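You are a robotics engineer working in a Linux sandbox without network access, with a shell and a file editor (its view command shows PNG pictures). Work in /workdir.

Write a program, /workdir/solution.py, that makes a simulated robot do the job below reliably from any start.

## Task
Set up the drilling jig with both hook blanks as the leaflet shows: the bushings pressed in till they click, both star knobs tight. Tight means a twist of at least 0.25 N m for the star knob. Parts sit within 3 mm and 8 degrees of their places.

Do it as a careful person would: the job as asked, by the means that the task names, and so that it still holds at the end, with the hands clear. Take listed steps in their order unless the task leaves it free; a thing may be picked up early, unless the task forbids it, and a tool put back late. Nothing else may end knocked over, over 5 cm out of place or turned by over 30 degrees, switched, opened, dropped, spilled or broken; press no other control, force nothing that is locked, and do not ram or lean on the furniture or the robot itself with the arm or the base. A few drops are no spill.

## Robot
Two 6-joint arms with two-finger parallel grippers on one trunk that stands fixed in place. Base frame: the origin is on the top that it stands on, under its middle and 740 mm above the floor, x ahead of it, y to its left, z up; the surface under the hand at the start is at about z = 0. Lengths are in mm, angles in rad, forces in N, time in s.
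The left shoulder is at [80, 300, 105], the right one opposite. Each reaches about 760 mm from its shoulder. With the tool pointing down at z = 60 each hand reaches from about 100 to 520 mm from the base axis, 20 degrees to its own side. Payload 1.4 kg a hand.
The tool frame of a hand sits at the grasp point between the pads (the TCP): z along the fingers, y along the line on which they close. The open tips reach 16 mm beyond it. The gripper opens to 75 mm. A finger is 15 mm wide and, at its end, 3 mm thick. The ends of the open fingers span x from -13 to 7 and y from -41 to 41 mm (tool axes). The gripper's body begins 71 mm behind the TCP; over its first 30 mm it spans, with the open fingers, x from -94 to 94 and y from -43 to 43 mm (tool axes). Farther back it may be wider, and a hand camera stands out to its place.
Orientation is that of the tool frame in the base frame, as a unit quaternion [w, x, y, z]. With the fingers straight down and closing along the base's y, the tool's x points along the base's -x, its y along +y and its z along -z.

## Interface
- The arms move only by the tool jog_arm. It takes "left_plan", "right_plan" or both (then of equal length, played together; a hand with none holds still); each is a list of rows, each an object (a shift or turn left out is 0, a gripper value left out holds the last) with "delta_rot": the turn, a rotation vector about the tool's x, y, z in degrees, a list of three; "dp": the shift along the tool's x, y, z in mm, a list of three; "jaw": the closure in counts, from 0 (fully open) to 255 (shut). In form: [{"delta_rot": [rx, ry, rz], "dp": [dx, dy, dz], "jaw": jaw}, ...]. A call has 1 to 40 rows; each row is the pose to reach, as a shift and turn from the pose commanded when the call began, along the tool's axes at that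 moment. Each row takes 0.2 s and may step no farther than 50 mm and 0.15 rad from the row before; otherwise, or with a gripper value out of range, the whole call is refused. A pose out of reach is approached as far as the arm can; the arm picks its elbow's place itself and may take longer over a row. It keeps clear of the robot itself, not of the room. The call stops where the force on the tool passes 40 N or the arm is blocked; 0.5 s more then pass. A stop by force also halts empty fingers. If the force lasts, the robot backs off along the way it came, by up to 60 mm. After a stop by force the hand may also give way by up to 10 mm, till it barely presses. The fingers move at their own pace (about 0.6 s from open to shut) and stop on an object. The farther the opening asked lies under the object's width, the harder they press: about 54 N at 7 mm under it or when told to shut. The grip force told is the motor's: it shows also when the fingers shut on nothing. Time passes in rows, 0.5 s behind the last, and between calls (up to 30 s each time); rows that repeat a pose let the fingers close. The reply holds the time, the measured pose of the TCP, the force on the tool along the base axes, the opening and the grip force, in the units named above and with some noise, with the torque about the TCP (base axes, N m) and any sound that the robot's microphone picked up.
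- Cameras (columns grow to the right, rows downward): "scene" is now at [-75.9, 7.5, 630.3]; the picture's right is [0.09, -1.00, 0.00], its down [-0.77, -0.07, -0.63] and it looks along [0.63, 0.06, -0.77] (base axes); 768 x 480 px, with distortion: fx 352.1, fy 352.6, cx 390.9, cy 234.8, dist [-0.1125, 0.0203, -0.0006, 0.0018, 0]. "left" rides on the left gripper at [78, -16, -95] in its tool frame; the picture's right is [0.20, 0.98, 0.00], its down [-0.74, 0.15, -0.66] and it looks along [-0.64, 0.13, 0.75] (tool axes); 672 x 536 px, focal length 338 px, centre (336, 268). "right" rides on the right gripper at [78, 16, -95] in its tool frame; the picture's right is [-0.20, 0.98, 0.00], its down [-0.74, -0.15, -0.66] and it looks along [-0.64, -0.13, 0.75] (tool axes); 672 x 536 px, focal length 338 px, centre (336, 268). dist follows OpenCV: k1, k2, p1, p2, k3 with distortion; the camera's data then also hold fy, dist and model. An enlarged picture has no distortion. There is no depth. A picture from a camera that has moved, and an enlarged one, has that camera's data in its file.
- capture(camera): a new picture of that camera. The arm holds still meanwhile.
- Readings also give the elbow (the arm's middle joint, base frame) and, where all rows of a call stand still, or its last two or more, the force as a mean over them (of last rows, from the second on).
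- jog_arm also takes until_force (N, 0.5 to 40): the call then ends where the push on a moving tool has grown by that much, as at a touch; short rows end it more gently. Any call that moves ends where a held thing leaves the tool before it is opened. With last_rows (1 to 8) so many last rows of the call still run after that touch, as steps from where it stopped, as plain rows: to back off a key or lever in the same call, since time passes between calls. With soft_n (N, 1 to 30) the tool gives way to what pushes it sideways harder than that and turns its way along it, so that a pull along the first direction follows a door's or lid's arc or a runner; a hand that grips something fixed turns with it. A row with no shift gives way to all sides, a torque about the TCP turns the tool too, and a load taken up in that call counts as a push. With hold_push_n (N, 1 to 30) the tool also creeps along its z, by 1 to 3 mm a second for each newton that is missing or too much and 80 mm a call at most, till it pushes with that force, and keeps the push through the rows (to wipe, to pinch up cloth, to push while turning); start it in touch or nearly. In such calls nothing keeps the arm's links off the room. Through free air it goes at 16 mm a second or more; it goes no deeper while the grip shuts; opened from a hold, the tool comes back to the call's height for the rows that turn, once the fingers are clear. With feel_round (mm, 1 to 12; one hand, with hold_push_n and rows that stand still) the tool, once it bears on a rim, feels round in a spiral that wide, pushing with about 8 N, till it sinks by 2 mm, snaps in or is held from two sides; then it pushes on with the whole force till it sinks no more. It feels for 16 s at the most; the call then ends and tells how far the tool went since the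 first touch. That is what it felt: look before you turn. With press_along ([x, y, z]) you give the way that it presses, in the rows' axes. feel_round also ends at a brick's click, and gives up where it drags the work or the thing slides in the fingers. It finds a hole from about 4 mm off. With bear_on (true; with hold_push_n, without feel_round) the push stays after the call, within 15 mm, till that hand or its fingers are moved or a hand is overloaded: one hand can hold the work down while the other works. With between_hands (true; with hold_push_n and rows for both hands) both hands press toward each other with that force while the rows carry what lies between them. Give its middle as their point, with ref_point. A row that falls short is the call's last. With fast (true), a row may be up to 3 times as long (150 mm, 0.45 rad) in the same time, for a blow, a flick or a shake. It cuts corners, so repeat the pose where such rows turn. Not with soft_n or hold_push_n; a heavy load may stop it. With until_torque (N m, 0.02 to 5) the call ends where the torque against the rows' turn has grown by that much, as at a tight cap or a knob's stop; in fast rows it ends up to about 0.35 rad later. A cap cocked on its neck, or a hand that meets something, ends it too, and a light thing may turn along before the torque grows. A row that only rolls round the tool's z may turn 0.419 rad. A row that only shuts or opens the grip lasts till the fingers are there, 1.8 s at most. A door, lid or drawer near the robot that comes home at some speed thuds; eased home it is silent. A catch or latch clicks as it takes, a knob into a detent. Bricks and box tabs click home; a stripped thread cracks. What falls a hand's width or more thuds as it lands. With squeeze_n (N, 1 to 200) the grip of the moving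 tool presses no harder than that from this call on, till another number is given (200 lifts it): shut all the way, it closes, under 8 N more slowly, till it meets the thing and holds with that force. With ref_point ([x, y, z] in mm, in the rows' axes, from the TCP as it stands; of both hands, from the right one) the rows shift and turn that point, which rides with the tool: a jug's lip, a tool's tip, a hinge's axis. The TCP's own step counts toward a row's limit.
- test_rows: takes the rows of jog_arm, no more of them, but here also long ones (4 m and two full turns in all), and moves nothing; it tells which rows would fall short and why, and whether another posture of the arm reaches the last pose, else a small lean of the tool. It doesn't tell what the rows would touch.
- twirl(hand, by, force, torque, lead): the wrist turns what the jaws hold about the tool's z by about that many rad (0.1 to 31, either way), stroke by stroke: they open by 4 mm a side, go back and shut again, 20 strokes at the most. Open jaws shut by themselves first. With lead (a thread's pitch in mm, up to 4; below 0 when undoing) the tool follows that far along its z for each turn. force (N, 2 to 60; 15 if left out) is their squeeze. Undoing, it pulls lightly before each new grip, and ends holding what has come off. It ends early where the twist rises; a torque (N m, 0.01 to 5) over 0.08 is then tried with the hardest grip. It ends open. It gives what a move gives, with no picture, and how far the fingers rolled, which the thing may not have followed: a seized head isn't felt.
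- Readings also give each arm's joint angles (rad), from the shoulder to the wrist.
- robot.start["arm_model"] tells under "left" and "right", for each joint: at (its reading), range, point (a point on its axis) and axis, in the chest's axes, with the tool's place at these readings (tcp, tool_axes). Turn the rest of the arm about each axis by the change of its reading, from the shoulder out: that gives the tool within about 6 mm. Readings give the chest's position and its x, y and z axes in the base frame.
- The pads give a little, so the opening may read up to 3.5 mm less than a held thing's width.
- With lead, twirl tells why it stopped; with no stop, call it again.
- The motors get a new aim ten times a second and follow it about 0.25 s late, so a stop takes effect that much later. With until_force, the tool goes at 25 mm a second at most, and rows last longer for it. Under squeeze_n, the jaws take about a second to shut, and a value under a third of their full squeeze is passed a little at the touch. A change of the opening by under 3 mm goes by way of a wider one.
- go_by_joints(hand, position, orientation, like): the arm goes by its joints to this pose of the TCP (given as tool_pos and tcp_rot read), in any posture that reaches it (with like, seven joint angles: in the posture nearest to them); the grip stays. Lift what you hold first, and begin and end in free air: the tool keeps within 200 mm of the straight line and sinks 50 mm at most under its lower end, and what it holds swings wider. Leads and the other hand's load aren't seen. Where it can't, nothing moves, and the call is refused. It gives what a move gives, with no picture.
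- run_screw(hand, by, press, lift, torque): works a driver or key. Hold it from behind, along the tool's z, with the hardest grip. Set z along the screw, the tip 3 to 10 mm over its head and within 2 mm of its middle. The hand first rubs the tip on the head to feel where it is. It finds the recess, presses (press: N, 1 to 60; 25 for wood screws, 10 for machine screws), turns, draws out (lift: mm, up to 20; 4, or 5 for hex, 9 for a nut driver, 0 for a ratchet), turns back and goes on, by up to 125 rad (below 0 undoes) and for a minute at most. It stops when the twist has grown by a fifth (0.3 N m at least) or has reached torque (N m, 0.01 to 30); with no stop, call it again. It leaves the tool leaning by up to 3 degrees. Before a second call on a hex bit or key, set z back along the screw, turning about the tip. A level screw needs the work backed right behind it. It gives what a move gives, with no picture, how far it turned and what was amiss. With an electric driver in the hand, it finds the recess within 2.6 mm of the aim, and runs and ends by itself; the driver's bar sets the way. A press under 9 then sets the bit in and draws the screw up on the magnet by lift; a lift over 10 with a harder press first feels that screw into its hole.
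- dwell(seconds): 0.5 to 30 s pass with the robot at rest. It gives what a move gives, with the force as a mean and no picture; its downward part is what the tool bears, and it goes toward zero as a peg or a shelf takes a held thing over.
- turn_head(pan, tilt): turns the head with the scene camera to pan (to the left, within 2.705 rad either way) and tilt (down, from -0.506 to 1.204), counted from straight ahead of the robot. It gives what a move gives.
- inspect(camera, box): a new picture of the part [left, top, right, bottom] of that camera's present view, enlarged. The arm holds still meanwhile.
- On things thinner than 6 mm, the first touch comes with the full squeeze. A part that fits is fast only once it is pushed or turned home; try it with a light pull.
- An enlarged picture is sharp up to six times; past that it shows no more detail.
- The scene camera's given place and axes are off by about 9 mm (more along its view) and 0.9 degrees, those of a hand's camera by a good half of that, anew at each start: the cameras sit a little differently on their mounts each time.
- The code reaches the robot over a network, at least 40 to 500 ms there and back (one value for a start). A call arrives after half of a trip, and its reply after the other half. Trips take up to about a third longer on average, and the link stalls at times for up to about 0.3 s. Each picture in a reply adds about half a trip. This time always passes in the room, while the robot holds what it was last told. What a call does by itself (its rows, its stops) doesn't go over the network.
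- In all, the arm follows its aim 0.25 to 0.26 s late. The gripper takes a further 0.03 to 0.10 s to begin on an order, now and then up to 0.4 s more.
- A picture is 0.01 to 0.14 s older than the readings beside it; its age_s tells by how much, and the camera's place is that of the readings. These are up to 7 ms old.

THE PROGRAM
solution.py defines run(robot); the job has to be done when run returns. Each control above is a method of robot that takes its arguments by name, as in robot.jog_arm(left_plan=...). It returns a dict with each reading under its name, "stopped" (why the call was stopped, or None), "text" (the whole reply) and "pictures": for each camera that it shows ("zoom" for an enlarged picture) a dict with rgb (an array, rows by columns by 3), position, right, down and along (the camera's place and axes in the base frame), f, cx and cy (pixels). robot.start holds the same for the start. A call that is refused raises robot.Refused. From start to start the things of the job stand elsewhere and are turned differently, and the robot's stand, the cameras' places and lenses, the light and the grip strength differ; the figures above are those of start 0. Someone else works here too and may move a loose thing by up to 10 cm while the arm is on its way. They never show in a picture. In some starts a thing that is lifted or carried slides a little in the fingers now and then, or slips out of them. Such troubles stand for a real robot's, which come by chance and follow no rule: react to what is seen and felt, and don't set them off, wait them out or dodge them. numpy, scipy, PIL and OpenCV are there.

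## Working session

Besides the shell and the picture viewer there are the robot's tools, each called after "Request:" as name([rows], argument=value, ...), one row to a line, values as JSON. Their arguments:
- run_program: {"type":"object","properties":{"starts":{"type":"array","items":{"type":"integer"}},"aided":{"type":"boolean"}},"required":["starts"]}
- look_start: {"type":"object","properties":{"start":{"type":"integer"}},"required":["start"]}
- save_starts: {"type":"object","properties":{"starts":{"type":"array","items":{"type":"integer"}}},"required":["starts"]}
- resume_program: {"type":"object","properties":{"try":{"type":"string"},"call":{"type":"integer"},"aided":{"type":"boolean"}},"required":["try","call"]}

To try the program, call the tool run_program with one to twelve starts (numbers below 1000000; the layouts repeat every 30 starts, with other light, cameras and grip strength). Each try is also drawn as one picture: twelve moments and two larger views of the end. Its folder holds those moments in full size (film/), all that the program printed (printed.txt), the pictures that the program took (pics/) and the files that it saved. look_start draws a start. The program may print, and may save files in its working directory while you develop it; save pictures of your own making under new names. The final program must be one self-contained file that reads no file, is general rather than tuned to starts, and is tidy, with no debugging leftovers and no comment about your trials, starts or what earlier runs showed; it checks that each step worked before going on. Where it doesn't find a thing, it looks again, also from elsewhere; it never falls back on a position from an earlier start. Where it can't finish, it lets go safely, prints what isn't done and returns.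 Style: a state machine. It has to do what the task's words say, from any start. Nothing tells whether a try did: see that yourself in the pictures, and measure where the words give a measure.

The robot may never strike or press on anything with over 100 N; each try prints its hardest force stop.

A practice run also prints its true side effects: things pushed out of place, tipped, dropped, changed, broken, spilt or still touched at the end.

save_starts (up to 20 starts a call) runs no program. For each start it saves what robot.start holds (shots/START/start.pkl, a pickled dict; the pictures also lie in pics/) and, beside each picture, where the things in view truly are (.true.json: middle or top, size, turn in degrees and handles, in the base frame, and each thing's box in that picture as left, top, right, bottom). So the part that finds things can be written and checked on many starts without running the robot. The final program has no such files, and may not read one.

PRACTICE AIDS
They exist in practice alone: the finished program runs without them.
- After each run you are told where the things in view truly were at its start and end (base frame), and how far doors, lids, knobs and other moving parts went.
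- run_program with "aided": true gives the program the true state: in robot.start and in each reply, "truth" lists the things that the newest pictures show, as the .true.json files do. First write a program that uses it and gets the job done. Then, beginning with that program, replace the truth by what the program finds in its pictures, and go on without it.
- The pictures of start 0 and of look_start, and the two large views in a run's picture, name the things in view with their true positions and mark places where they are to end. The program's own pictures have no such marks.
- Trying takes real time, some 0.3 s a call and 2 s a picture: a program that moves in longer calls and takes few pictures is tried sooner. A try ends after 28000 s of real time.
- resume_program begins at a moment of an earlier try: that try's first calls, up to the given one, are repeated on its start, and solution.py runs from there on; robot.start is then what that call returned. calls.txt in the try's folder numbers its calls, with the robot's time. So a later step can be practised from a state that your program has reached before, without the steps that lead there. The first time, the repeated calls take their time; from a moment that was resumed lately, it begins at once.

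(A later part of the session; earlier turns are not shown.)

```bash
cd /workdir && wc -l src/*.py && cat src/j_job.py | sed -n 1,420p
```

```text
   114 src/a_math.py
   122 src/b_shape.py
   282 src/c_models.py
   288 src/d_vision.py
    83 src/e_world.py
   359 src/f_arm.py
   234 src/g_plan.py
   182 src/h_find.py
   196 src/i_sight.py
   520 src/j_job.py
  2380 total

# ---------------------------------------------------------------------------
# The job
# ---------------------------------------------------------------------------

State = enum.Enum('State', 'ORIENT SURVEY CHOOSE SEARCH EXAMINE DRAG APPROACH GRASP HAND_OVER CARRY '
                           'SET_DOWN INSERT CHECK PRESS RUN_DOWN TIGHTEN RECOVER GIVE_UP FINISH END')

PATIENCE = 14       # how often a state may come up within one step of the leaflet
# Whence to take the first looks: the head's pan and tilt, and a hand's distance from its pedestal and its spin.
LOOKOUTS = ((0.0, 0.86, 240, 40), (0.2, 0.8, 200, 20), (-0.2, 0.8, 220, -55), (0.0, 0.95, 260, -25))
SPIRALS = ((3.0, 3), (3.8, 4), (4.6, 5), (5.6, 6))     # radius and rounds
ASTRAY = 7.0        # a part this far beside its seat is aimed anew
TIGHT_TWIST = 0.55  # as read, which leaves room for the joints' friction in the reading


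def vantage(arm, bearing, radius, height, spin):
    """A posture with the fingers down, given from the arm's pedestal."""
    foot = pose(arm.model.site[:3, 3] * (1, 1, 0))
    return arm.above(foot @ turn(Z, bearing) @ shift(radius, 0, height) @ turn(Z, spin) @ turn(Y, 180 * DEG), 0)


def screwed(knob, angle):
    """The displacement of a knob that is turned down its stud by an angle, or by each of many."""
    spin = turn(Z, -angle)
    spin[..., Z, 3] = -LEAD * angle
    return pose(knob[:3, 3]) @ spin @ pose(-knob[:3, 3])


class Job:
    def __init__(self, robot):
        self.link, self.world = Link(robot), World()
        self.arms = [Arm(self.link, 'left', 1), Arm(self.link, 'right', -1)]
        self.sight = Sight(self.link, self.world, self.arms)
        self.seat = self.part = self.planner = self.transfer = self.arm = None
        self.oriented = False
        self.visits = Counter()

    def run(self, state=State.ORIENT):
        while state is not State.END:
            self.visits[state] += 1
            if self.visits[state] > PATIENCE:
                state = State.GIVE_UP
            try:
                state = getattr(self, state.name.lower())()
            except FAILURES as trouble:
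                print(f'{state.name.lower()}: {trouble}')
                self.note_mishap(state)
                state = State.RECOVER

    # States

    def orient(self):
        """Find the board and the leaflet, and learn the errors of each arm."""
        for arm in self.arms:
            arm.follow([PARKED], jaw=FULL_OPENING)
        pan, tilt, radius, spin = LOOKOUTS[(self.visits[State.ORIENT] - 1) % len(LOOKOUTS)]
        self.sight.locate_board(pan, tilt)
        for arm in self.arms:
            outward = self.world.things['base'].pose[:3, 3] - arm.model.site[:3, 3]
            bearing = math.atan2(outward[Y], outward[X])
            for sense in (arm.side, -arm.side):
                arm.travel(vantage(arm, bearing, radius, 150, sense * spin * DEG), self.world.terrain())
                if not arm.model.sightings:
                    self.sight.locate_fingers(arm)
                self.sight.look(arm)
            if not arm.model.sightings:
                raise Trouble(f'the {arm.name} camera does not show the board')
            self.park(arm)
        self.oriented = True
        return State.SURVEY

    def survey(self):
        """Look over the whole table for the loose parts."""
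        self.use(None)
        self.sight.survey()
        return State.CHOOSE

    def choose(self):
        """Take the next seat of the leaflet, and a loose part and a grip for it.

        A pop is the sound of a bushing that leaves its catch, so the bushings then come up again.
        """
        if self.link.pops:
            self.link.pops = 0
            for seat in self.world.seats:
                if seat.kind is BUSHING:
                    seat.done = seat.fast = False
        self.seat = next((seat for seat in self.world.seats if not seat.done), None)
        if not self.seat:
            return State.TIGHTEN
        if self.seat.part:
            return State.RUN_DOWN if self.seat.kind is KNOB else State.PRESS
        parts = self.world.loose(self.seat.kind)
        if not parts:
            return State.SEARCH
        # The part in work comes first, then one that has fallen onto the jig.
        parts.sort(key=lambda part: (part is self.part, part.pose[Z, 3] > BASE_TOP + 4, part.pose[Y, 3]), reverse=True)
        for part in parts:
            self.part, self.planner = part, Planner(self.world, self.arms, part, self.seat)
            self.transfer = self.planner.transfer()
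            if self.transfer:
                return State.APPROACH
        return State.EXAMINE

    def search(self):
        """Look with the hands' cameras where the scene camera cannot see."""
        kind = self.seat.kind
        for radius, spins, bearings in ((190, (75, -75), (-35, 35)), (330, (0,), (-70, -35, 0, 35, 70))):
            for arm in self.arms[::-1]:
                self.use(arm)
                for bearing, spin in itertools.product(bearings, spins):
                    with contextlib.suppress(NoWay):
                        arm.travel(vantage(arm, bearing * DEG, radius, 190, spin * DEG), self.world.terrain())
                        self.sight.take_stock([self.sight.look(arm)], kind, arm)
                    if self.world.loose(kind):
                        return State.CHOOSE
        print(f'No {kind.name} is to be seen.')
        return State.SURVEY if self.visits[State.SEARCH] < 3 else State.GIVE_UP

    def examine(self):
        """Look closely, each time from another side, at a part for which no grip has been found."""
        arm, tool = self.planner.pointing(self.part.pose[:3, 3], 110, FULL_OPENING, range(-45, 46, 15))
        arm.mishaps.append(tool)
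        self.use(arm).travel(arm.solve(tool), self.world.terrain(), FULL_OPENING)
        self.sight.locate(arm, self.part)
        return State.CHOOSE if self.visits[State.EXAMINE] < 2 or self.planner.transfer() else State.DRAG

    def drag(self):
        """Lay the shut fingertips on a part that they cannot get round, and draw it to where they can."""
        arm, tool, move = self.planner.drag()
        self.hover(arm, shift(z=self.part.kind.highest(self.part.pose) + 5 - apply(tool, UP * TIP)[Z]) @ tool)
        arm.press(4, [arm.joints] * 8)
        arm.press(4, arm.solve(between(arm.tool, move @ arm.tool, 15)))
        arm.rise(35, pace=10, may_touch=True)
        return State.SURVEY

    def approach(self):
        """Hover over the part and locate it closely; the best grip may then be another."""
        part, earlier = self.part, self.transfer
        arm = self.use(earlier.arm)
        arm.travel(arm.above(earlier.pick, part.kind.clearance(part.pose) + 35), self.world.terrain(), earlier.opening)
        self.sight.locate(arm, part)
        if self.part_sits():
            return State.CHECK
        self.transfer = self.planner.transfer(earlier)
        if not self.transfer:
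            return State.EXAMINE
        distance, angle = gap(self.transfer.pick, earlier.pick)
        same = self.transfer.arm is arm and self.transfer.opening == earlier.opening
        return State.GRASP if same and distance < 20 and angle < 25 * DEG else State.APPROACH

    def grasp(self):
        """Go down to the part, shut the fingers on it and lift it."""
        arm, part = self.arm, self.part
        rise, on_part = part.kind.clearance(part.pose), inv(part.pose) @ self.transfer.pick
        arm.glide(withdrawn(self.transfer.pick, rise))
        slant = 0.2 if np.abs(part.pose[Z, :3]).max() > 0.9999 else 2
        if not self.sight.refit(arm, self.sight.close_up(arm, part), part, (2, 2, 0.3 + slant / 3, slant, slant, 2)):
            return State.APPROACH
        pick = part.pose @ on_part
        arm.settle(withdrawn(pick, rise), 3)
        if arm.glide(pick, pace=8, may_touch=True, until_force=14) and gap(arm.tool, pick)[0] > 4:
            raise Trouble(f'the fingers met something on their way to the {part.kind.name}')
        arm.settle(pick, 1.5)
        arm.set_jaw(0)
        if not self.grips_part():
            raise Trouble(f'the fingers shut to {arm.width:.1f} mm on the {part.kind.name}')
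        arm.held, arm.hold = part, turn(Z, self.transfer.skew) @ inv(arm.tool) @ part.pose
        arm.rise(max(rise, self.depth_of_part()), pace=12)
        self.sight.check_hold(arm)
        return State.HAND_OVER if self.transfer.goal is Goal.HAND else State.CARRY

    def hand_over(self):
        """Let the other hand take an overturned part by its face."""
        giver = self.arm
        offer, transfer = self.planner.meeting(giver)
        giver.travel(giver.solve(offer), self.terrain_for(giver))
        self.sight.check_hold(giver)
        taker, on_part = transfer.arm, inv(offer @ giver.hold) @ transfer.pick
        taker.travel(taker.solve(transfer.pick @ shift(z=-STAND_OFF)), self.terrain_for(taker), FULL_OPENING)
        try:
            self.take_over(giver, transfer, on_part)
        finally:
            self.draw_back(giver if self.arm is taker else taker)
        self.sight.check_hold(taker)
        return State.CARRY

    def carry(self):
        """Bring the part over its seat, or over the place where it is to be put down."""
        arm, final = self.arm, self.transfer.goal is Goal.SEAT
        goal = self.over_seat(self.seat.entry + 6) if final else shift(z=15) @ self.transfer.put
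        arm.travel(arm.above(goal, 8), self.world.terrain(without=self.part))
        arm.glide(goal, pace=10)
        return State.INSERT if final else State.SET_DOWN

    def set_down(self):
        """Put the part on the ground, to be taken up with another grip."""
        arm, part = self.arm, self.part
        self.sight.look(arm)
        self.sight.check_hold(arm)
        drop = self.planner.terrain.room(apply(part.pose, part.kind.shape.vertices), 0, 0)
        arm.glide(shift(z=-drop) @ arm.tool, pace=5, may_touch=True, until_force=8)
        self.let_go()
        return State.CHOOSE

    def insert(self):
        """Feel the part into the mouth of its seat, and push it down."""
        arm, seat, part = self.arm, self.seat, self.part
        clicks = self.link.clicks
        self.aim()
        if not (self.find_mouth() and self.slide_down()):
            arm.rise(max(seat.entry - self.misfit(part.pose)[1], 0) + 8, pace=6)
            if self.visits[State.INSERT] % 4 == 0:
                raise Trouble(f'the {seat.name} does not go in from this grip')
            return State.INSERT
        if part.kind is BUSHING:
            seat.fast = self.click_home(clicks, (10,))
        if part.kind is KNOB:
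            self.start_thread()
        self.let_go()
        return State.CHECK

    def check(self):
        """See whether the part sits in its seat."""
        arm, seat, part = self.arm, self.seat, self.part
        rest = seat.let_go if part.kind is KNOB else 0
        left_at, goal = part.pose, shift(z=rest) @ part.kind.nearest_twin(self.world.seat_pose(seat), part.pose)
        part.pose = goal
        view = self.sight.look(arm)
        self.locate_jig(view)
        # A blank's outline tells little of its height, but one that is too high would seem to lie aside.
        doubt = (2, 2, 0.3, 0.5, 0.5, 2) if part.kind is BLANK else (1.5, 1.5, 2.5, 2, 2, 2)
        seen = self.sight.refit(arm, view if part.kind.long else self.sight.close_up(arm, part), part, doubt)
        if not (seat.fast or seen and self.part_sits()):
            part.pose = part.pose if seen else left_at
            self.sight.locate(arm, part)
            if not self.part_sits():
                print(f'The {seat.name} is not in its place yet.')
                return State.CHOOSE
        above = self.misfit(part.pose)[1]
        part.pose = pose((*part.pose[:2, 3], goal[Z, 3])) @ turn(Z, heading(part.pose))
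        seat.part = part
        # A bushing that stays flush under the fingertips' push has clicked unheard.
        presses = self.visits[State.PRESS]
        if part.kind is KNOB or part.kind is BUSHING and not seat.fast and not (presses and above < min(presses, 2.5)):
            return State.CHOOSE
        return self.step_done()

    def press(self):
        """Push a bushing home with the shut fingertips."""
        seat, part = self.seat, self.seat.part
        self.part, self.planner = part, Planner(self.world, self.arms, part, seat)
        arm, tool = self.planner.pointing(part.pose[:3, 3] + UP * part.kind.size[Z] / 2, TIP, 0, range(-24, 25, 8))
        self.hover(arm, shift(z=6) @ tool @ shift(-1))
        clicks = self.link.clicks
        seat.fast = self.click_home(clicks, (4, 10, 18, 28))
        arm.rise(30, pace=10)
        arm.set_jaw(FULL_OPENING / 2)
        seat.part = None
        return State.CHECK

    def run_down(self):
        """Screw a knob down to just over the bar, which would tip if only one knob bore on it."""
        self.wind(self.seat, max(self.height_of(self.seat) - 0.9, 0.2))
        return self.step_done() if self.height_of(self.seat) < 3.5 else State.RUN_DOWN

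    def tighten(self):
        """Tighten the knobs in turn, till neither gives any more."""
        knobs = [seat for seat in self.world.seats[::-1] if seat.kind is KNOB]
        self.seat = next((seat for seat in knobs if not seat.fast), None)
        if not self.seat:
            return State.FINISH
        angle, tight = self.wind(self.seat, max(self.height_of(self.seat), 0) + 2.5, home=True)
        if angle > 0.6:
            for seat in knobs:
                seat.fast = False
        self.seat.fast = tight and self.height_of(self.seat) < 2.5
        return State.CHOOSE

    def recover(self):
        """Get the hand clear, put down what it holds, and look at the table anew."""
        if not self.oriented:
            return State.ORIENT
        arm = self.arm
        if arm and arm.held and self.grips_part():
            self.use(arm).rise(max(self.depth_of_part(), 0), pace=8)
            self.transfer = self.planner.way_out(self.transfer)
            return State.CARRY
        if arm and arm.held:
            self.world.remove(arm.held)
            arm.held = None
        if arm:
            arm.set_jaw(min(max(arm.width + 12, 30), FULL_OPENING), may_touch=True)
            if arm.tool[Z, 3] < 110:
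                arm.rise(25, pace=8, may_touch=True)
        return State.SURVEY

    def give_up(self):
        """Lower what is held till it touches, let go and draw back."""
        arm = self.arm
        with contextlib.suppress(*FAILURES):
            if arm and arm.held:
                drop = arm.held.kind.lowest(arm.held.pose)
                arm.glide(shift(z=-drop) @ arm.tool, pace=5, may_touch=True, until_force=10)
        with contextlib.suppress(*FAILURES):
            if arm and arm.held:
                self.let_go()
        return State.FINISH

    def finish(self):
        """Take the hands clear and report."""
        with contextlib.suppress(*FAILURES):
            self.use(None)
        undone = [f'the {seat.name} is not {seat.lack}' for seat in self.world.seats if seat.lack]
        print(f'Not done: {"; ".join(undone)}.' if undone else 'The jig is set up.')
        return State.END

    # Parts of the states

    def step_done(self):
        self.seat.done = True
        for record in (self.visits, self.sight.phantoms, *(arm.mishaps for arm in self.arms)):
            record.clear()
        return State.CHOOSE

    def note_mishap(self, state):
        """Make the next try differ from the one that failed."""
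        if self.transfer and state in (State.APPROACH, State.GRASP, State.HAND_OVER):
            self.transfer.arm.mishaps.append(self.transfer.pick)
        elif state in (State.CARRY, State.SET_DOWN, State.INSERT) and self.grips_part():
            self.arm.mishaps.append(self.transfer.put)
        elif state is State.EXAMINE:
            self.sight.forget(self.part)
        elif state is State.RUN_DOWN and self.visits[state] % 3 == 0:
            self.seat.part = None

    def terrain_for(self, arm):
        """All that an arm may meet, the other arm included unless it is parked."""
        others = [other.limb_bodies() for other in self.arms if other is not arm and not other.parked]
        return self.world.terrain(arm.held, *others)

    def park(self, arm):
        if not arm.parked:
            arm.travel(PARKED, self.terrain_for(arm), jaw=FULL_OPENING)

    def use(self, arm):
        """Only one arm works at a time."""
        for other in self.arms:
            if other is not arm:
                self.park(other)
        self.arm = arm
        return arm

    def hover(self, arm, tool):
        """Bring the shut fingertips to a pose just over a part."""
        self.use(arm).travel(arm.above(tool, 20), self.world.terrain(), 0)
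        self.sight.look(arm)
        arm.glide(tool, pace=8)
        arm.settle(tool, 1)

    def grips_part(self):
        return self.transfer.pinch.fits(self.arm.width)

    def depth_of_part(self):
        """How far the part has to rise to be clear of all that is round it."""
        return -self.planner.terrain.room(apply(self.part.pose, self.part.kind.bulk), 2, 8)

    def let_go(self):
        arm, part = self.arm, self.part
        arm.held = None
        arm.set_jaw(self.transfer.opening)
        arm.rise(part.kind.clearance(part.pose), pace=10)
        arm.follow([arm.above(arm.tool, 20)])

    def take_over(self, giver, transfer, on_part):
        """Steer the other hand onto the offered part and shut it."""
        taker, part = transfer.arm, self.part
        for back, doubt in ((STAND_OFF / 2, (7, 7, 7, 3, 3, 3)), (0, (2, 2, 2, 1.5, 1.5, 1.5))):
            if not self.sight.refit(taker, self.sight.capture(taker), part, doubt):
                raise Trouble(f'the {part.kind.name} is not seen in the other hand')
            taker.glide(part.pose @ on_part @ shift(z=1.5 - back), pace=8)
        taker.set_jaw(0)
        if not transfer.pinch.fits(taker.width):
            raise Trouble(f'the fingers shut to {taker.width:.1f} mm on the {part.kind.name}')
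        giver.held, taker.held, taker.hold = None, part, inv(taker.tool) @ part.pose
        self.arm, self.transfer = taker, replace(transfer, pick=transfer.put)

    def draw_back(self, arm):
        """Open a hand and take it away from the part that the other hand holds."""
        arm.set_jaw(FULL_OPENING, may_touch=True)
        ahead = apply(inv(arm.tool), self.part.pose[:3, 3])[Z]
        arm.glide(arm.tool @ shift(z=min(ahead - STAND_OFF, 0)), pace=15, may_touch=True)
        self.park(arm)

    def over_seat(self, height):
        """The tool's pose that holds the part so high over its seat."""
        goal = self.part.kind.nearest_twin(self.world.seat_pose(self.seat), self.transfer.put @ self.arm.hold)
        return shift(z=height) @ goal @ inv(self.arm.hold)

    def misfit(self, T):
        """By how much a pose of the part lies, at most, beside and over its seat."""
        kind = self.part.kind
        miss = apply(T, kind.bulk) - apply(kind.nearest_twin(self.world.seat_pose(self.seat), T), kind.bulk)
        return norm(miss[:, :2], axis=1).max(), miss[:, Z].max()

    def part_sits(self):
        """Whether the part lies in its seat, if only loosely."""
        return np.all(np.less(self.misfit(self.part.pose), self.seat.leeway))

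    def height_of(self, seat):
        return (seat.part.pose - self.world.seat_pose(seat))[Z, 3]

    def locate_jig(self, view):
        """The jig has some play in its cleats, and each part in the jig."""
        world, sideways = self.world, (0.7, 0.7, 0.02, 0.01, 0.01, 0.3)
        self.sight.refit(self.arm, view, world.things['base'], sideways, riders=world.seated())
        if self.seat.host != 'base':
            self.sight.refit(self.arm, view, world.host(self.seat), sideways)
```

View /workdir/runs/049_start487/film.png

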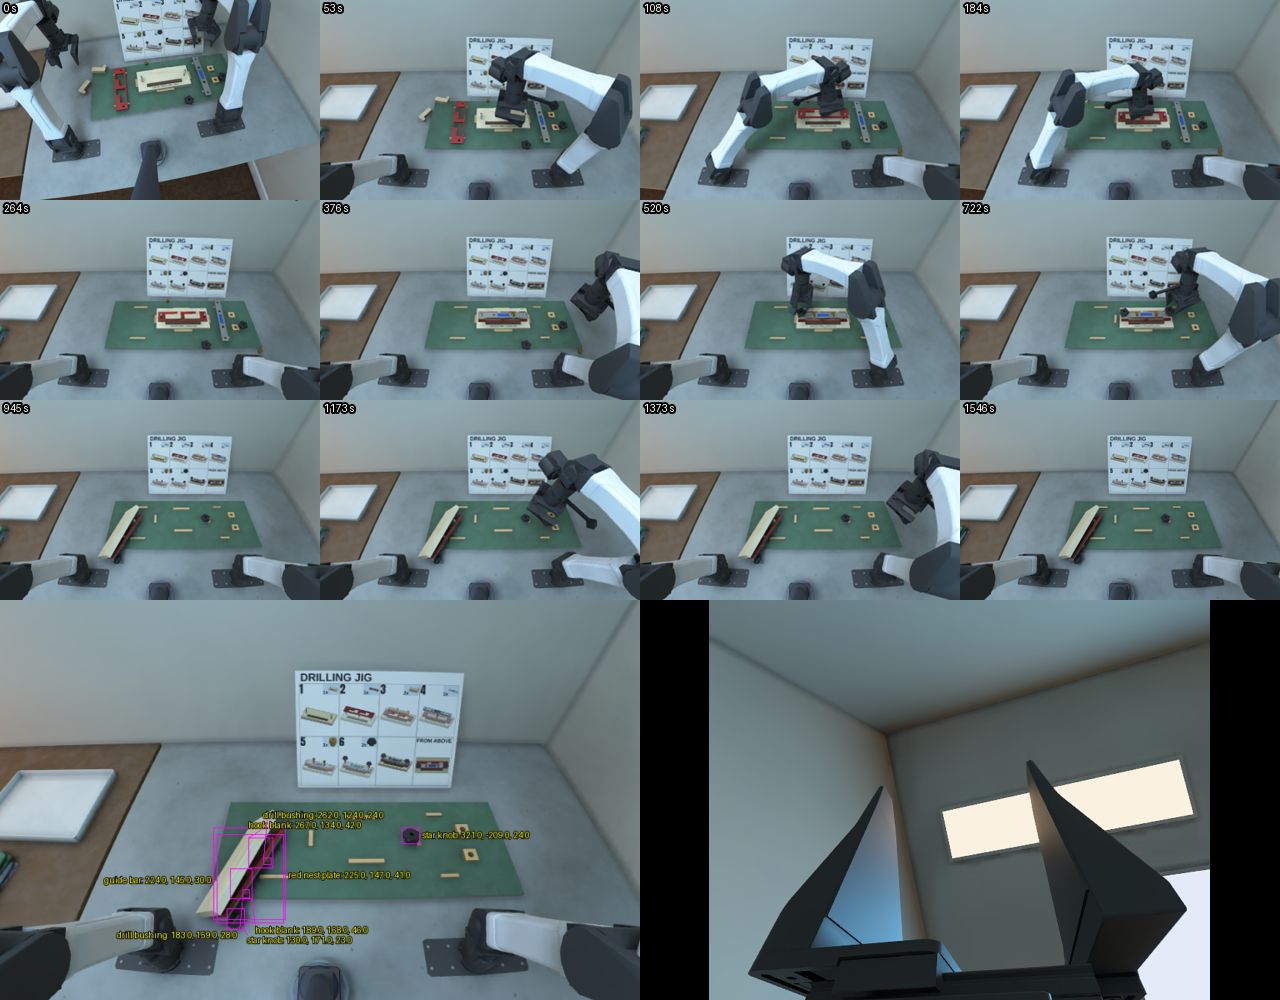

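View /workdir/runs/049_start478/film.png

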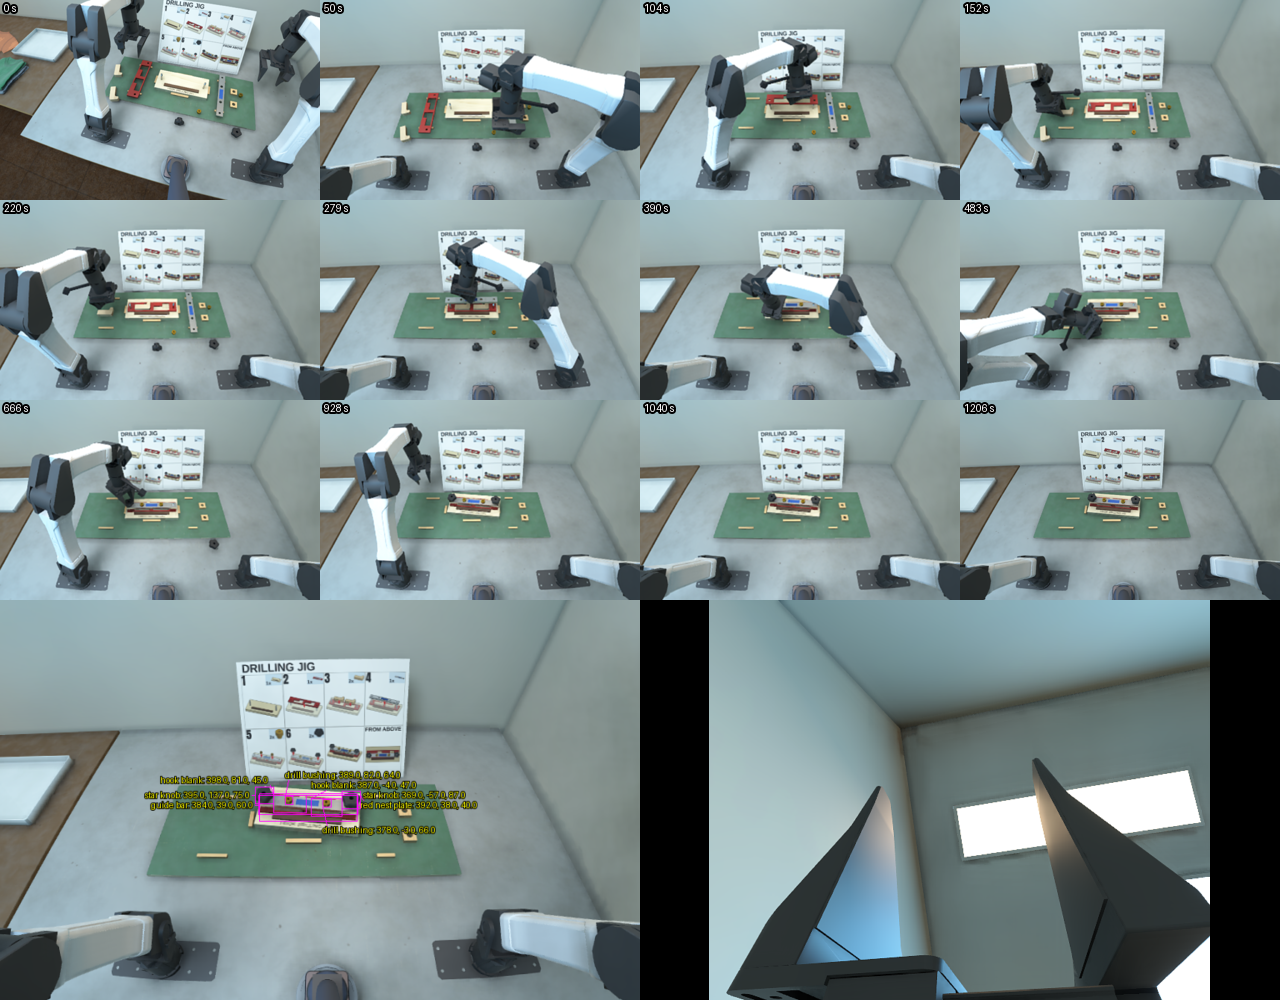

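```bash
cd /workdir && sed -n 420,520p src/j_job.py; for r in 049_start487 049_start478; do echo == $r; grep '^== \[' runs/$r/trace.txt | awk '{printf "%s%s ", $2,$3}' | cut -c1-2500; echo; done
```

```text
    def aim(self):
        """Steer the part close over its seat."""
        arm, seat = self.arm, self.seat
        for _ in range(3):
            arm.jog(arm.spiral(arm.tool, *SPIRALS[0]), may_touch=True)
            self.locate_jig(self.sight.look(arm))
            self.sight.check_hold(arm)
            goal = self.over_seat(seat.entry + 5)
            distance, angle = gap(goal, arm.tool)
            if distance < 5 and angle * self.part.kind.radius < 3:
                break
            arm.glide(goal, pace=8)

    def find_mouth(self):
        """Circle on the rim with a light touch, aiming anew after each spiral. Tells whether the part has entered."""
        arm, seat = self.arm, self.seat
        centre = self.over_seat(seat.entry + 1.5)
        for spiral in SPIRALS:
            arm.press(1.5, arm.spiral(centre, *spiral))
            borne = self.sight.borne_pose(arm)
            aside, above = self.misfit(borne)
            if aside > ASTRAY or above < seat.entry - 2.4:
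                return aside <= ASTRAY
            move = self.part.kind.nearest_twin(self.world.seat_pose(seat), borne) @ inv(borne)
            middle = borne[:3, 3]
            centre = about(middle, UP * heading(move), (apply(move, middle) - middle) * (1, 1, 0)) @ arm.tool
        return False

    def slide_down(self):
        """Push the part on, wriggling it past whatever it catches on. Tells whether it is near its place."""
        arm, seat, stalls, stalled = self.arm, self.seat, 0, False
        while stalls < 3:
            height, swing = arm.tool[Z, 3], (2 + stalls) * DEG if seat.kind.long else 0
            arm.press(1.5 if stalled else 4, arm.spiral(arm.tool, 2 + 1.5 * stalls, 2 + stalls, swing))
            stalled = height - arm.tool[Z, 3] < 1.5
            stalls += stalled
            if self.misfit(self.part.pose)[1] < seat.let_go + 2.5 + 2 * stalls:
                break
        aside, above = self.misfit(self.sight.borne_pose(arm))
        return aside < ASTRAY and above < min(seat.entry - 2.4, seat.let_go + 8)

    def click_home(self, clicks, forces):
        """Press ever harder till one more click is heard, then ease off. Tells whether it was heard."""
        arm = self.arm
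        for force in forces:
            if self.link.clicks == clicks:
                arm.press(force, [arm.joints] * 6)
        arm.press(1.5, [arm.joints] * 5)
        return self.link.clicks > clicks

    def start_thread(self):
        """Give the held knob its first turn, as far as the wrist allows."""
        arm = self.arm
        postures = arm.solve(screwed(self.part.pose, np.arange(1, 13) * STROKE_STEP) @ arm.tool)
        arm.jog(postures[np.cumprod(arm.slack(postures) > 0.06) > 0], may_touch=True, until_torque=0.35)

    def wind(self, seat, depth, home=False):
        """Screw a knob down by a depth, or till it resists. Tells how far it turned, and if it was turned home."""
        knob, terrain = seat.part, self.world.terrain(without=seat.part)
        arm, stroke = plan_stroke(sorted(self.arms, key=lambda arm: arm is not self.arm), terrain, knob.pose)
        self.use(arm).travel(arm.above(knob.pose @ stroke[0], 35), self.world.terrain(), KNOB_OPENING)
        self.locate_jig(self.sight.look(arm))
        knob.pose = pose((*self.world.seat_pose(seat)[:2, 3], knob.pose[Z, 3]), knob.pose[:3, :3])
        arm.glide(knob.pose @ stroke[0], pace=8)
        step = STROKE_STEP / 2 if home else STROKE_STEP
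        wanted, turned, ended = depth / LEAD, 0.0, False
        for _ in range(40):
            arm.set_jaw(0)
            if not 30 < arm.width < 44:
                raise Trouble(f'the fingers shut to {arm.width:.1f} mm on the {seat.name}')
            angles = np.arange(0, min((len(stroke) - 2) * STROKE_STEP, wanted - turned) + step, step)
            tools = screwed(knob.pose, angles) @ arm.tool
            if arm.jog(arm.solve(tools[1:]), may_touch=True, until_torque=0.4):
                ended = not home or self.strain_knob(knob)
            angle = angles[np.argmin(gap(tools, arm.tool)[1])]
            knob.pose, turned = shift(z=-LEAD * angle) @ knob.pose, turned + angle
            arm.set_jaw(KNOB_OPENING, may_touch=True)
            if ended or turned > wanted - step:
                break
            arm.jog(arm.solve(knob.pose @ stroke[:round(angle / STROKE_STEP) + 1:2])[::-1], fast=True)
        arm.rise(35, pace=12)
        self.sight.look(arm)
        view = self.sight.close_up(arm, knob)
        if not self.sight.refit(arm, view, knob, (0.7, 0.7, 2, 0.1, 0.1, 8), spins=KNOB.spins):
            raise Trouble(f'the {seat.name} is not seen on its stud')
        return turned, ended

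    def strain_knob(self, knob):
        """Turn on by small steps, reading the twist at rest. Tells whether it has become tight."""
        arm = self.arm
        for _ in range(10):
            posture = arm.solve(screwed(knob.pose, 0.03) @ arm.tool)
            if arm.twist > TIGHT_TWIST or arm.slack(posture) < 0.02:
                break
            arm.jog([posture], may_touch=True)
        return arm.twist > TIGHT_TWIST


def run(robot):
    Job(robot).run()
== 049_start487
[0]call [1]call [2]call [3]call [4]call [5]call [6]call [7]call [8]call [9]call [10]call [11]call [12]call [13]call [14]call [15]call [16]call [17]call [18]call [19]call [20]call [21]call [22]call [23]call [24]call [25]call [26]call [27]call [28]call [29]call [30]call [31]call [32]call [33]call [34]call [35]call [36]call [37]call [38]call [39]call [40]call [41]call [42]call [43]call [44]call [45]call [46]call [47]call [48]call [49]call [50]call [51]call [52]call [53]call [54]call [55]call [56]call [57]call [58]call [59]call [60]call [61]call [62]call [63]call [64]call [65]call [66]call [67]call [68]call [69]call [70]call [71]call [72]call [73]call [74]call [75]call [76]call [77]call [78]call [79]call [80]call [81]call [82]call [83]call [84]call [85]call [86]call [87]call [88]call [89]call [90]call [91]call [92]call [93]call [94]call [95]call [96]call [97]call [98]call [99]call [100]call [101]call [102]call [103]call [104]call [105]call [106]call [107]call [108]call 

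== 049_start478
[0]call [1]call [2]call [3]call [4]call [5]call [6]call [7]call [8]call [9]call [10]call [11]call [12]call [13]call [14]call [15]call [16]call [17]call [18]call [19]call [20]call [21]call [22]call [23]call [24]call [25]call [26]call [27]call [28]call [29]call [30]call [31]call [32]call [33]call [34]call [35]call [36]call [37]call [38]call [39]call [40]call [41]call [42]call [43]call [44]call [45]call [46]call [47]call [48]call [49]call [50]call [51]call [52]call [53]call [54]call [55]call [56]call [57]call [58]call [59]call [60]call [61]call [62]call [63]call [64]call [65]call [66]call [67]call [68]call [69]call [70]call [71]call [72]call [73]call [74]call [75]call [76]call [77]call [78]call [79]call [80]call [81]call [82]call [83]call [84]call [85]call [86]call [87]call [88]call [89]call [90]call [91]call [92]call [93]call [94]call [95]call [96]call [97]call [98]call [99]call [100]call [101]call [102]call [103]call [104]call [105]call [106]call [107]call [108]call [109]call [110]call [111]call [112]call [113]call [114]call [115]call [116]call [117]call [118]call 
```

```bash
cd /workdir && cat src/f_arm.py
```

```text
# ---------------------------------------------------------------------------
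# The arms: their kinematics, the errors of their readings, and their moves
# ---------------------------------------------------------------------------

LOWER = np.array([-2.583, -1.536, 0.5, -1.536, 0.035, -2.059])
UPPER = np.array([3.019, 2.059, 3.054, 1.536, 3.107, 2.059])
PARKED = np.array([0, -0.45, 1.2, 0, 90 * DEG, 0])
UPPER_ARM, FOREARM, FOREARM_RISE, KNUCKLE = 264.0, 245.0, 60.0, 74.0
WRIST_TO_TOOL = shift(-44, 0, -166.3) @ turn(Y, 180 * DEG)
FOREARM_POINTS = lattice((100, -40, -10), (285, 40, 95), 60)
KNUCKLE_POINTS = np.vstack([lattice((-40, -40, -105), (40, 40, 0), 55), lattice((72, -28, -104), (105, 28, -44), 33)])
# The robot keeps at least these spheres of the hand (centre, radius) off these upright axes (x, y, top).
HAND_SPHERES = np.array([(-35, 0, -56, 129), (91, -17, -86, 68)], float)
NEAR_TRUNK = 55.0       # within so much more, it may hold the hand back too
TRUNK_AXES = np.array([(60, 300, 75), (60, -300, 75), (0, 0, 50)], float)
ROW_SHIFT, ROW_TURN = 44.0, 0.132

# Margins (sideways, below) for the fingertips, the fingers and all that is bulkier.
TIGHT = ((2, 0.8), (4, 2.5), (8, 5))
EASY = ((6, 0.8), (10, 9), (20, 14))
WIDE = ((14, 14), (14, 14), (20, 16))


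def links(side, q):
    """The frames of the upper arm, forearm, knuckle and tool, from the arm's pedestal."""
    q = np.moveaxis(q, -1, 0)
    shoulder = turn(Z, -side * q[0]) @ shift(20) @ turn(Y, q[1])
    elbow = shoulder @ shift(z=UPPER_ARM) @ turn(Y, q[2] - 90 * DEG)
    knuckle = elbow @ shift(FOREARM, 0, FOREARM_RISE) @ turn(Y, q[3] - 90 * DEG)
    wrist = knuckle @ shift(z=-KNUCKLE) @ turn(X, side * (q[4] - 90 * DEG)) @ turn(Z, side * q[5])
    return shoulder, elbow, knuckle, wrist @ WRIST_TO_TOOL


def joints_for(side, tool):
    """The inverse of links; a pose that is too far gives an elbow beyond its limit."""
    wrist = tool @ inv(WRIST_TO_TOOL)
    x, y, z = np.moveaxis(wrist[..., :3, 3], -1, 0)
    swing = np.arctan2(y, x)
    M = turn(Z, -swing) @ wrist
    pitch, spin = np.arctan2(M[..., 0, 2], M[..., 2, 2]), np.arctan2(M[..., 1, 0], M[..., 1, 1])
    roll = -np.arcsin(np.clip(M[..., 1, 2], -1, 1))
    out, up = np.hypot(x, y) - 20 + KNUCKLE * np.sin(pitch), z + KNUCKLE * np.cos(pitch)
    fore = math.hypot(FOREARM, FOREARM_RISE)
    bend = np.arccos(np.clip((out ** 2 + up ** 2 - UPPER_ARM ** 2 - fore ** 2) / (2 * UPPER_ARM * fore), -1, 1))
    lift = np.arctan2(out, up) - np.arctan2(fore * np.sin(bend), UPPER_ARM + fore * np.cos(bend))
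    elbow = bend + math.atan2(FOREARM_RISE, FOREARM)
    knuckle = pitch + math.pi - lift - elbow
    return np.stack([-side * swing, lift, elbow, knuckle, 90 * DEG + side * roll, side * spin], -1)


def withdrawn(tool, rise):
    """The tool raised between its own pads, so that they slide past what they flank."""
    way = UP - tool[:3, 1] * tool[2, 1]
    return pose(way * rise / way[2]) @ tool


def as_rows(steps):
    return [{'dp': T[:3, 3].tolist(), 'delta_rot': (rot_vector(T) / DEG).tolist()} for T in steps]


class Link:
    """Calls the robot and keeps its latest readings."""

    def __init__(self, robot):
        self.robot, self.readings = robot, dict(robot.start)
        self.clicks = self.pops = 0

    def call(self, control, **arguments):
        try:
            reply = getattr(self.robot, control)(**arguments)
        except self.robot.Refused as refusal:
            raise Trouble(f'{control} was refused: {refusal}') from refusal
        self.readings.update(reply)
        heard = str(reply.get('heard'))
        self.clicks += 'snap' in heard or 'click' in heard
        self.pops += 'pop' in heard
        return reply

    def capture(self, camera):
        return self.call('capture', camera=camera)['pictures'][camera]

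    def enlarge(self, camera, box):
        return self.call('inspect', camera=camera, box=[int(edge) for edge in box])['pictures']['zoom']


class Kinematics:
    """Where an arm's tool truly is, learnt from what its camera sees.

    The errors are a shift and a tilt of the pedestal and an offset of each joint.
    """

    DOUBT = np.r_[15, 15, 12, np.array([1.2, 1.2, 1.2, 0.5, 0.5, 2.8, 2.8, 2.8]) * DEG]
    SCATTER = np.repeat([0.7, 0.2 * DEG], 3)

    def __init__(self, side, site):
        self.side, self.site = side, site
        self.errors, self.covariance = np.zeros(11), np.diag(self.DOUBT ** 2)
        self.sightings = []

    def frames(self, q, errors=None):
        errors = self.errors if errors is None else errors
        return [self._pedestal(errors) @ T for T in links(self.side, q + errors[5:])]

    def joints(self, tool):
        return joints_for(self.side, inv(self._pedestal(self.errors)) @ tool) - self.errors[5:]

    def doubt(self, q):
        """The standard error of the tool's pose, in mm and degrees."""
        rates = self._rates(q[None], self.frames(q[None])[-1])[1][0]
        return np.sqrt(np.diag(rates @ self.covariance @ rates.T) + 2 * self.SCATTER ** 2) / np.repeat([1, DEG], 3)

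    def learn(self, q, tool, information):
        weight = information @ inv(np.eye(6) + np.diag(self.SCATTER ** 2) @ information)
        self.sightings = [s for s in self.sightings if np.abs(s[0] - q).max() > 0.08] + [(q, tool, weight)]
        joints, tools, weights = map(np.array, zip(*self.sightings))
        for attempt in range(5):
            misses, rates = self._rates(joints, tools)
            outlying = np.einsum('ni,nij,nj->n', misses, weights, misses) / 20 if attempt > 1 else np.zeros(len(joints))
            trusted = weights / (1 + outlying)[:, None, None]
            self.covariance = inv(np.einsum('nia,nij,njb->ab', rates, trusted, rates) + np.diag(self.DOUBT ** -2))
            slope = np.einsum('nia,nij,nj->a', rates, trusted, misses) + self.errors / self.DOUBT ** 2
            self.errors = self.errors - self.covariance @ slope

    def _pedestal(self, errors):
        return self.site @ pose(errors[:3], rot_matrix((*errors[3:5], 0)))

    def _rates(self, joints, tools):
        def misses(errors):
            T = self.frames(joints, errors)[-1]
            return np.hstack([T[:, :3, 3] - tools[:, :3, 3], rot_vector(T @ inv(tools))])

        now = misses(self.errors)
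        return now, np.stack([(misses(self.errors + 1e-5 * step) - now) / 1e-5 for step in np.eye(11)], -1)


class Arm:
    def __init__(self, link, name, side):
        self.link, self.name, self.side = link, name, side
        self.stand = shift(60, 300 * side, 105)
        self.model = Kinematics(side, self.stand)
        right, along = np.array([0.2028 * side, 0.9792, 0]), np.array([-0.643, 0.1332 * side, 0.7542])
        axes = Rotation.from_matrix(np.stack([right, np.cross(along, right), along], 1)).as_matrix()
        self.mount = pose((78, -16 * side, -95), axes)
        self.trim = np.eye(4)       # what the latest picture adds to the model, near where it was taken
        self.held, self.hold = None, None
        self.mishaps = []           # poses of the tool at which something went wrong
        self.barred = []            # poses, as they are read, that the robot has found too near its trunk

    # State

    @property
    def reading(self):
        rotation = Rotation.from_quat(np.roll(self.link.readings[f'{self.name}_tcp_rot'], -1)).as_matrix()
        return inv(self.stand) @ pose(self.link.readings[f'{self.name}_tool_pos'], rotation)

    @property
    def joints(self):
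        return joints_for(self.side, self.reading)

    @property
    def tool(self):
        return self.model.frames(self.joints)[-1] @ self.trim

    @property
    def width(self):
        return self.link.readings[f'{self.name}_gripper_width']

    @property
    def parked(self):
        return np.abs(self.joints - PARKED).max() < 0.1

    @property
    def twist(self):
        return abs(self.link.readings[f'{self.name}_torque'][Z])

    def solve(self, tool):
        return self.model.joints(tool @ inv(self.trim))

    def slack(self, q):
        """How far the tightest joint is from its limit, both as it is read and as it truly stands."""
        offsets = self.model.errors[5:]
        return np.minimum(q + np.minimum(offsets, 0) - LOWER, UPPER - q - np.maximum(offsets, 0)).min(-1)

    def sighted(self, tool, information):
        self.model.learn(self.joints, tool, information)
        self.trim = inv(self.model.frames(self.joints)[-1]) @ tool

    def hand_bodies(self):
        fingers = {f'finger {s}': (FINGERS[s, s == self.side], self.tool @ shift(y=s * self.width / 2)) for s in BOTH}
        return {**fingers, 'finger root': (PALM, self.tool)}

    def limb_bodies(self, count=len(LIMBS)):
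        bodies = zip(LIMBS[:count], self.model.frames(self.joints))
        return {f'{self.name} limb {k}': body for k, body in enumerate(bodies)}

    def room(self, terrain, q, opening, margins, load=None):
        """By how much the arm clears the terrain and the robot's own body in each of these postures."""
        _, elbow, knuckle, tool = self.model.frames(q)
        tool = tool @ self.trim
        groups = [*zip([tool] * 3, hand_points(self.side, opening), margins),
                  (elbow, FOREARM_POINTS, margins[2]), (knuckle, KNUCKLE_POINTS, margins[2])]
        if load is not None:
            groups.append((tool, load, margins[0]))
        rooms = [terrain.room(apply(T, points), *margin) for T, points, margin in groups]
        return np.min([*rooms, self.body_room(q) - 2 * margins[0][0]], 0)

    def body_room(self, q):
        """How far the hand is from where the robot would hold it back from its trunk."""
        tool = links(self.side, q)[-1]
        centres = apply(self.stand @ tool, HAND_SPHERES[:, :3] * (1, self.side, 1))[..., None, :]
        aside = norm(centres[..., :2] - TRUNK_AXES[:, :2], axis=-1)
        over = np.maximum(centres[..., Z] - TRUNK_AXES[:, Z], 0)
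        room = (np.hypot(aside, over) - HAND_SPHERES[:, 3:]).min((-1, -2))
        for barred in self.barred:
            distance, angle = gap(tool, barred)
            room = np.where((distance < 10) & (angle < 0.1), np.minimum(room, 0), room)
        return room

    def is_allowed(self, *postures):
        """Whether the hand may take these postures; the robot is asked about the one nearest to its trunk.

        The other arm must be parked.
        """
        postures = np.array(postures)
        rooms = self.body_room(postures)
        if 0 < rooms.min() < NEAR_TRUNK:
            tool = links(self.side, postures[rooms.argmin()])[-1]
            inward = min(apply(inv(self.stand), TRUNK_AXES) - tool[:3, 3], key=norm)
            tool = pose(4 * inward / norm(inward)) @ tool
            reply = self.link.call('test_rows', **{f'{self.name}_plan': as_rows([inv(self.reading) @ tool])})
            if 'no clear posture' in reply['text']:
                self.barred.append(tool)
                return False
        return rooms.min() > 0

    # Moves

    def jog(self, postures, jaw=None, may_touch=False, **guards):
        """Run through the postures, one row each. Tells whether the call was stopped."""
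        origin, targets = self.reading, links(self.side, np.reshape(postures, (-1, 6)))[-1]
        while len(targets):
            steps = inv(origin) @ targets[:40]
            count = np.argmax(np.r_[gap(steps, np.eye(4))[1] > 2.9, True])
            rows = as_rows(steps[:count])
            if jaw is not None:
                rows[0]['jaw'] = round(255 * (1 - jaw / FULL_OPENING))
            reply = self.link.call('jog_arm', **{f'{self.name}_plan': rows}, **guards)
            if self.held:
                self.held.pose = self.tool @ self.hold
            if "robot's body" in reply['text']:
                self.barred.append(self.reading)
            origin, targets = targets[count - 1], targets[count:]
            stop = reply['stopped'] or 'out of reach' in reply['text'] and 'it fell short'
            # An arm that has arrived may still be told as blocked, if its joints are read far off.
            if stop and not ('blocked' in stop and not len(targets) and gap(self.reading, origin)[0] < 6):
                if not may_touch:
                    raise Trouble(f'the {self.name} arm was stopped: {stop}')
                return True
        return False

    def glide(self, *goals, pace=30.0, **options):
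        """Move the tool in straight lines, by at most so many mm a row."""
        tools = [self.tool]
        for goal in goals:
            distance, angle = gap(tools[-1], goal)
            tools.extend(between(tools[-1], goal, max(1, math.ceil(max(distance / pace, angle / 0.1)))))
        postures = self.solve(np.array(tools[1:]))
        if self.slack(postures).min() < min(0.012, self.slack(self.joints) - 0.005):
            raise NoWay(f'the {self.name} arm cannot reach there')
        return self.jog(postures, **options)

    def rise(self, height, **options):
        """Raise the tool between its own pads, leaning it no more than the joints' limits ask."""
        goal = withdrawn(self.tool, height)
        leans = sorted(lattice((-0.4, -0.4, -0.08), (0.4, 0.4, 0.08), 0.04), key=norm)
        goals = (about(goal[:3, 3], lean) @ goal for lean in leans)
        self.glide(next((T for T in goals if self.slack(self.solve(T)) > 0.03), goal), **options)

    def settle(self, goal, within=0.4):
        """Make up for what friction has kept the arm short of its goal."""
        distance, angle = gap(self.tool, goal)
        if distance > within or angle > within * DEG:
            self.glide(goal, may_touch=True)

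    def press(self, force, postures):
        """Bear straight down while running through the postures."""
        self.jog(postures, may_touch=True, hold_push_n=force, press_along=(-self.tool[2, :3]).tolist())

    def spiral(self, centre, radius, rounds, swing=0.0):
        """Postures that circle in to a pose, swinging to and fro about the upright if asked.

        They leave each joint in the middle of its friction and backlash.
        """
        radii = np.linspace(radius, 0.5, 6 * rounds)
        offsets = radii[:, None] * np.tile(ring(circle(1, count=6), 0), (rounds, 1))
        swings = swing * radii / radius * np.sin(np.arange(len(radii)) * 90 * DEG)
        tools = [about(centre[:3, 3], UP * angle, offset) @ centre for angle, offset in zip(swings, offsets)]
        return self.solve(np.array([*tools, centre]))

    def set_jaw(self, opening, **options):
        self.jog([self.joints], jaw=opening, **options)

    def above(self, tool, rise):
        for q in self.postures_above(tool, rise):
            if self.is_allowed(q):
                return q
        raise NoWay(f'the {self.name} arm cannot reach there')

    def postures_above(self, tool, rise):
        """Reachable postures that much higher than the pose, the least changed first."""
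        inward = (self.model.site[:3, 3] - tool[:3, 3]) * (1, 1, 0)
        inward /= norm(inward)
        changes = sorted(((lean, pull) for lean in (0, 8, 16, 24, 34, 46, -12, -24) for pull in (0, 30, 80, -40)),
                         key=lambda change: abs(change[0]) / 10 + abs(change[1]) / 20)
        q = self.solve(np.array([about(tool[:3, 3], np.cross(UP, inward) * lean * DEG, inward * pull + UP * rise) @ tool
                                 for lean, pull in changes]))
        return q[(self.slack(q) > 0.06) & (self.body_room(q) > 4)]

    def travel(self, goal, terrain, jaw=None):
        """Go to a posture, over whatever lies on the way."""
        opening = max(self.width, jaw or 0)
        load = apply(self.hold, self.held.kind.bulk) if self.held else None

        def room(a, b, margins):
            return self.room(terrain, np.linspace(a, b, 2 + int(np.abs(a - b).max() / 0.015)), opening, margins, load)

        def ways_up(q):
            tool, ways = self.model.frames(q)[-1] @ self.trim, [q]
            floor = min(room(q, q, TIGHT)[0], 0) - 0.5
            for height in (110, 135, 165, 200, 250, 300):
                if height > tool[2, 3] + 10:
                    vias = self.postures_above(tool, height - tool[2, 3])[:6]
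                    ways += [via for via in vias if room(q, via, TIGHT).min() > floor][:2]
            return ways

        start = self.joints
        ends = ways_up(goal)
        routes = [(start, up, *corner, down, goal) for up in ways_up(start) for down in ends
                  for corner in ([], [np.r_[down[0], up[1:]]], [np.r_[up[0], down[1:]]])]
        for route in sorted(routes, key=lambda way: np.sum(np.abs(np.diff(way, axis=0)).max(1) ** 0.9)):
            legs = list(zip(route[1:-2], route[2:-1]))
            clear = all(room(a, b, WIDE).min() > 0 for a, b in legs)
            if clear and all(self.is_allowed(*np.linspace(a, b, 30)) for a, b in legs):
                return self.follow(route[1:], jaw=jaw)
        raise NoWay(f'the {self.name} arm finds no clear way')

    def follow(self, route, **options):
        """Move the joints evenly from each posture of the route to the next."""
        postures = [self.joints]
        for q in route:
            tools = links(self.side, np.linspace(postures[-1], q, 21))[-1]
            distance, angle = gap(tools[:-1], tools[1:])
            count = math.ceil(20 * max(distance.max() / ROW_SHIFT, angle.max() / ROW_TURN) - 0.01)
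            postures.extend(np.linspace(postures[-1], q, count + 1)[1:])
        if np.abs(route[-1] - postures[0]).max() > 0.3:
            self.trim = np.eye(4)
        self.jog(postures[1:] or postures, **options)
```

```bash
cd /workdir && cat tools/seq.sh; bash tools/seq.sh 049 | grep -A1 '487\|478' | cut -c1-2500; grep '^== \[' runs/049_start487/trace.txt | sed -n '45,80p' | cut -c1-120
```

```text
#!/bin/bash
# usage: seq.sh RUN -> short state sequence of every start
for d in /workdir/runs/$1_start*; do echo "== ${d##*start}: $(grep '^== \[' $d/trace.txt | awk '{s=$6; if (s=="GRASP") {s="G"; if ($0 ~ /\(0, -8, 0\) 0/) s="Gweb"}; print s}' | tr '\n' ' ' | sed 's/CHOOSE //g; s/APPROACH/A/g; s/CARRY/C/g; s/INSERT/I/g; s/CHECK/K/g; s/SURVEY/S/g; s/EXAMINE/E/g; s/RECOVER/R/g; s/SET_DOWN/D/g; s/RUN_DOWN/W/g; s/TIGHTEN/T/g; s/ //g') $(grep -c BUG $d/trace.txt | sed 's/^0$//')"; grep DROP $d/trace.txt; done
== 478: ORIENTSAGCIKAGCDAGCIKAGCDAGCIKAGCIKAGCIKAGCIKAGCDAGCDAGCIKWAGCIIKRSARSARSARSSEARCHARSSEARCHARSSEARCHARSSEARCHARSSEARCHARSGIVE_UPFINISH 
== 482: ORIENTSAGCIKAGAAGCIKAGCIKAGCIKAGCIKAGCIKAGCIKWAGCDAGCDAGCIKWTTTTFINISH 
--
== 487: ORIENTSAGCIKAGCDAGCIKAGCIKAGCRSAGCIKAGCIKSEARCHAGCIKAGCIKWAGCIIIKAGCIRCDRCRCRCRCRCRCRCRSAGCIKRSSEARCHSSEARCHSSEARCHGIVE_UPFINISH 
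== [44] call 180 t372 SEARCH right bushing 
== [45] call 184 t382 CHOOSE right bushing 
== [46] call 184 t382 APPROACH right bushing right lean -7 skew 0 pinch (0, 0, 4.8) 1 SEAT
== [47] call 187 t387 GRASP right bushing right lean -8 skew 0 pinch (0, 0, 4.8) 1 SEAT
== [48] call 193 t395 CARRY right bushing 
== [49] call 195 t400 INSERT right bushing 
== [50] call 206 t419 CHECK right bushing 
== [51] call 208 t419 CHOOSE right bushing 
== [52] call 208 t419 APPROACH left knob right lean 8 skew 0 pinch (0, 0, 5) 1 SEAT
== [53] call 211 t423 GRASP left knob right lean 8 skew 0 pinch (0, 0, 5) 1 SEAT
== [54] call 217 t435 CARRY left knob 
== [55] call 219 t439 INSERT left knob 
== [56] call 230 t460 CHECK left knob 
== [57] call 232 t460 CHOOSE left knob 
== [58] call 232 t460 RUN_DOWN left knob 
== [59] call 290 t593 CHOOSE left knob 
== [60] call 290 t593 APPROACH right knob right lean -0 skew 0 pinch (0, 0, 5) 1 SEAT
== [61] call 293 t598 GRASP right knob right lean 8 skew 0 pinch (0, 0, 5) 1 SEAT
== [62] call 299 t610 CARRY right knob 
== [63] call 301 t615 INSERT right knob 
== [64] call 313 t649 INSERT right knob 
== [65] call 333 t696 INSERT right knob 
== [66] call 348 t723 CHECK right knob 
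== [67] call 352 t723 CHOOSE right knob 
== [68] call 352 t723 APPROACH right knob right lean -3 skew 0 pinch (0, 0, 5) 1 SEAT
== [69] call 355 t732 GRASP right knob right lean -2 skew 0 pinch (0, 0, 5) 1 SEAT
== [70] call 362 t746 CARRY right knob 
== [71] call 364 t749 INSERT right knob 
== [72] call 385 t796 RECOVER right knob 
== [73] call 386 t797 CARRY right knob 
== [74] call 388 t802 SET_DOWN right knob 
== [75] call 390 t802 RECOVER right knob 
== [76] call 391 t803 CARRY right knob 
== [77] call 392 t804 RECOVER right knob 
== [78] call 393 t805 CARRY right knob 
== [79] call 394 t808 RECOVER right knob 
```

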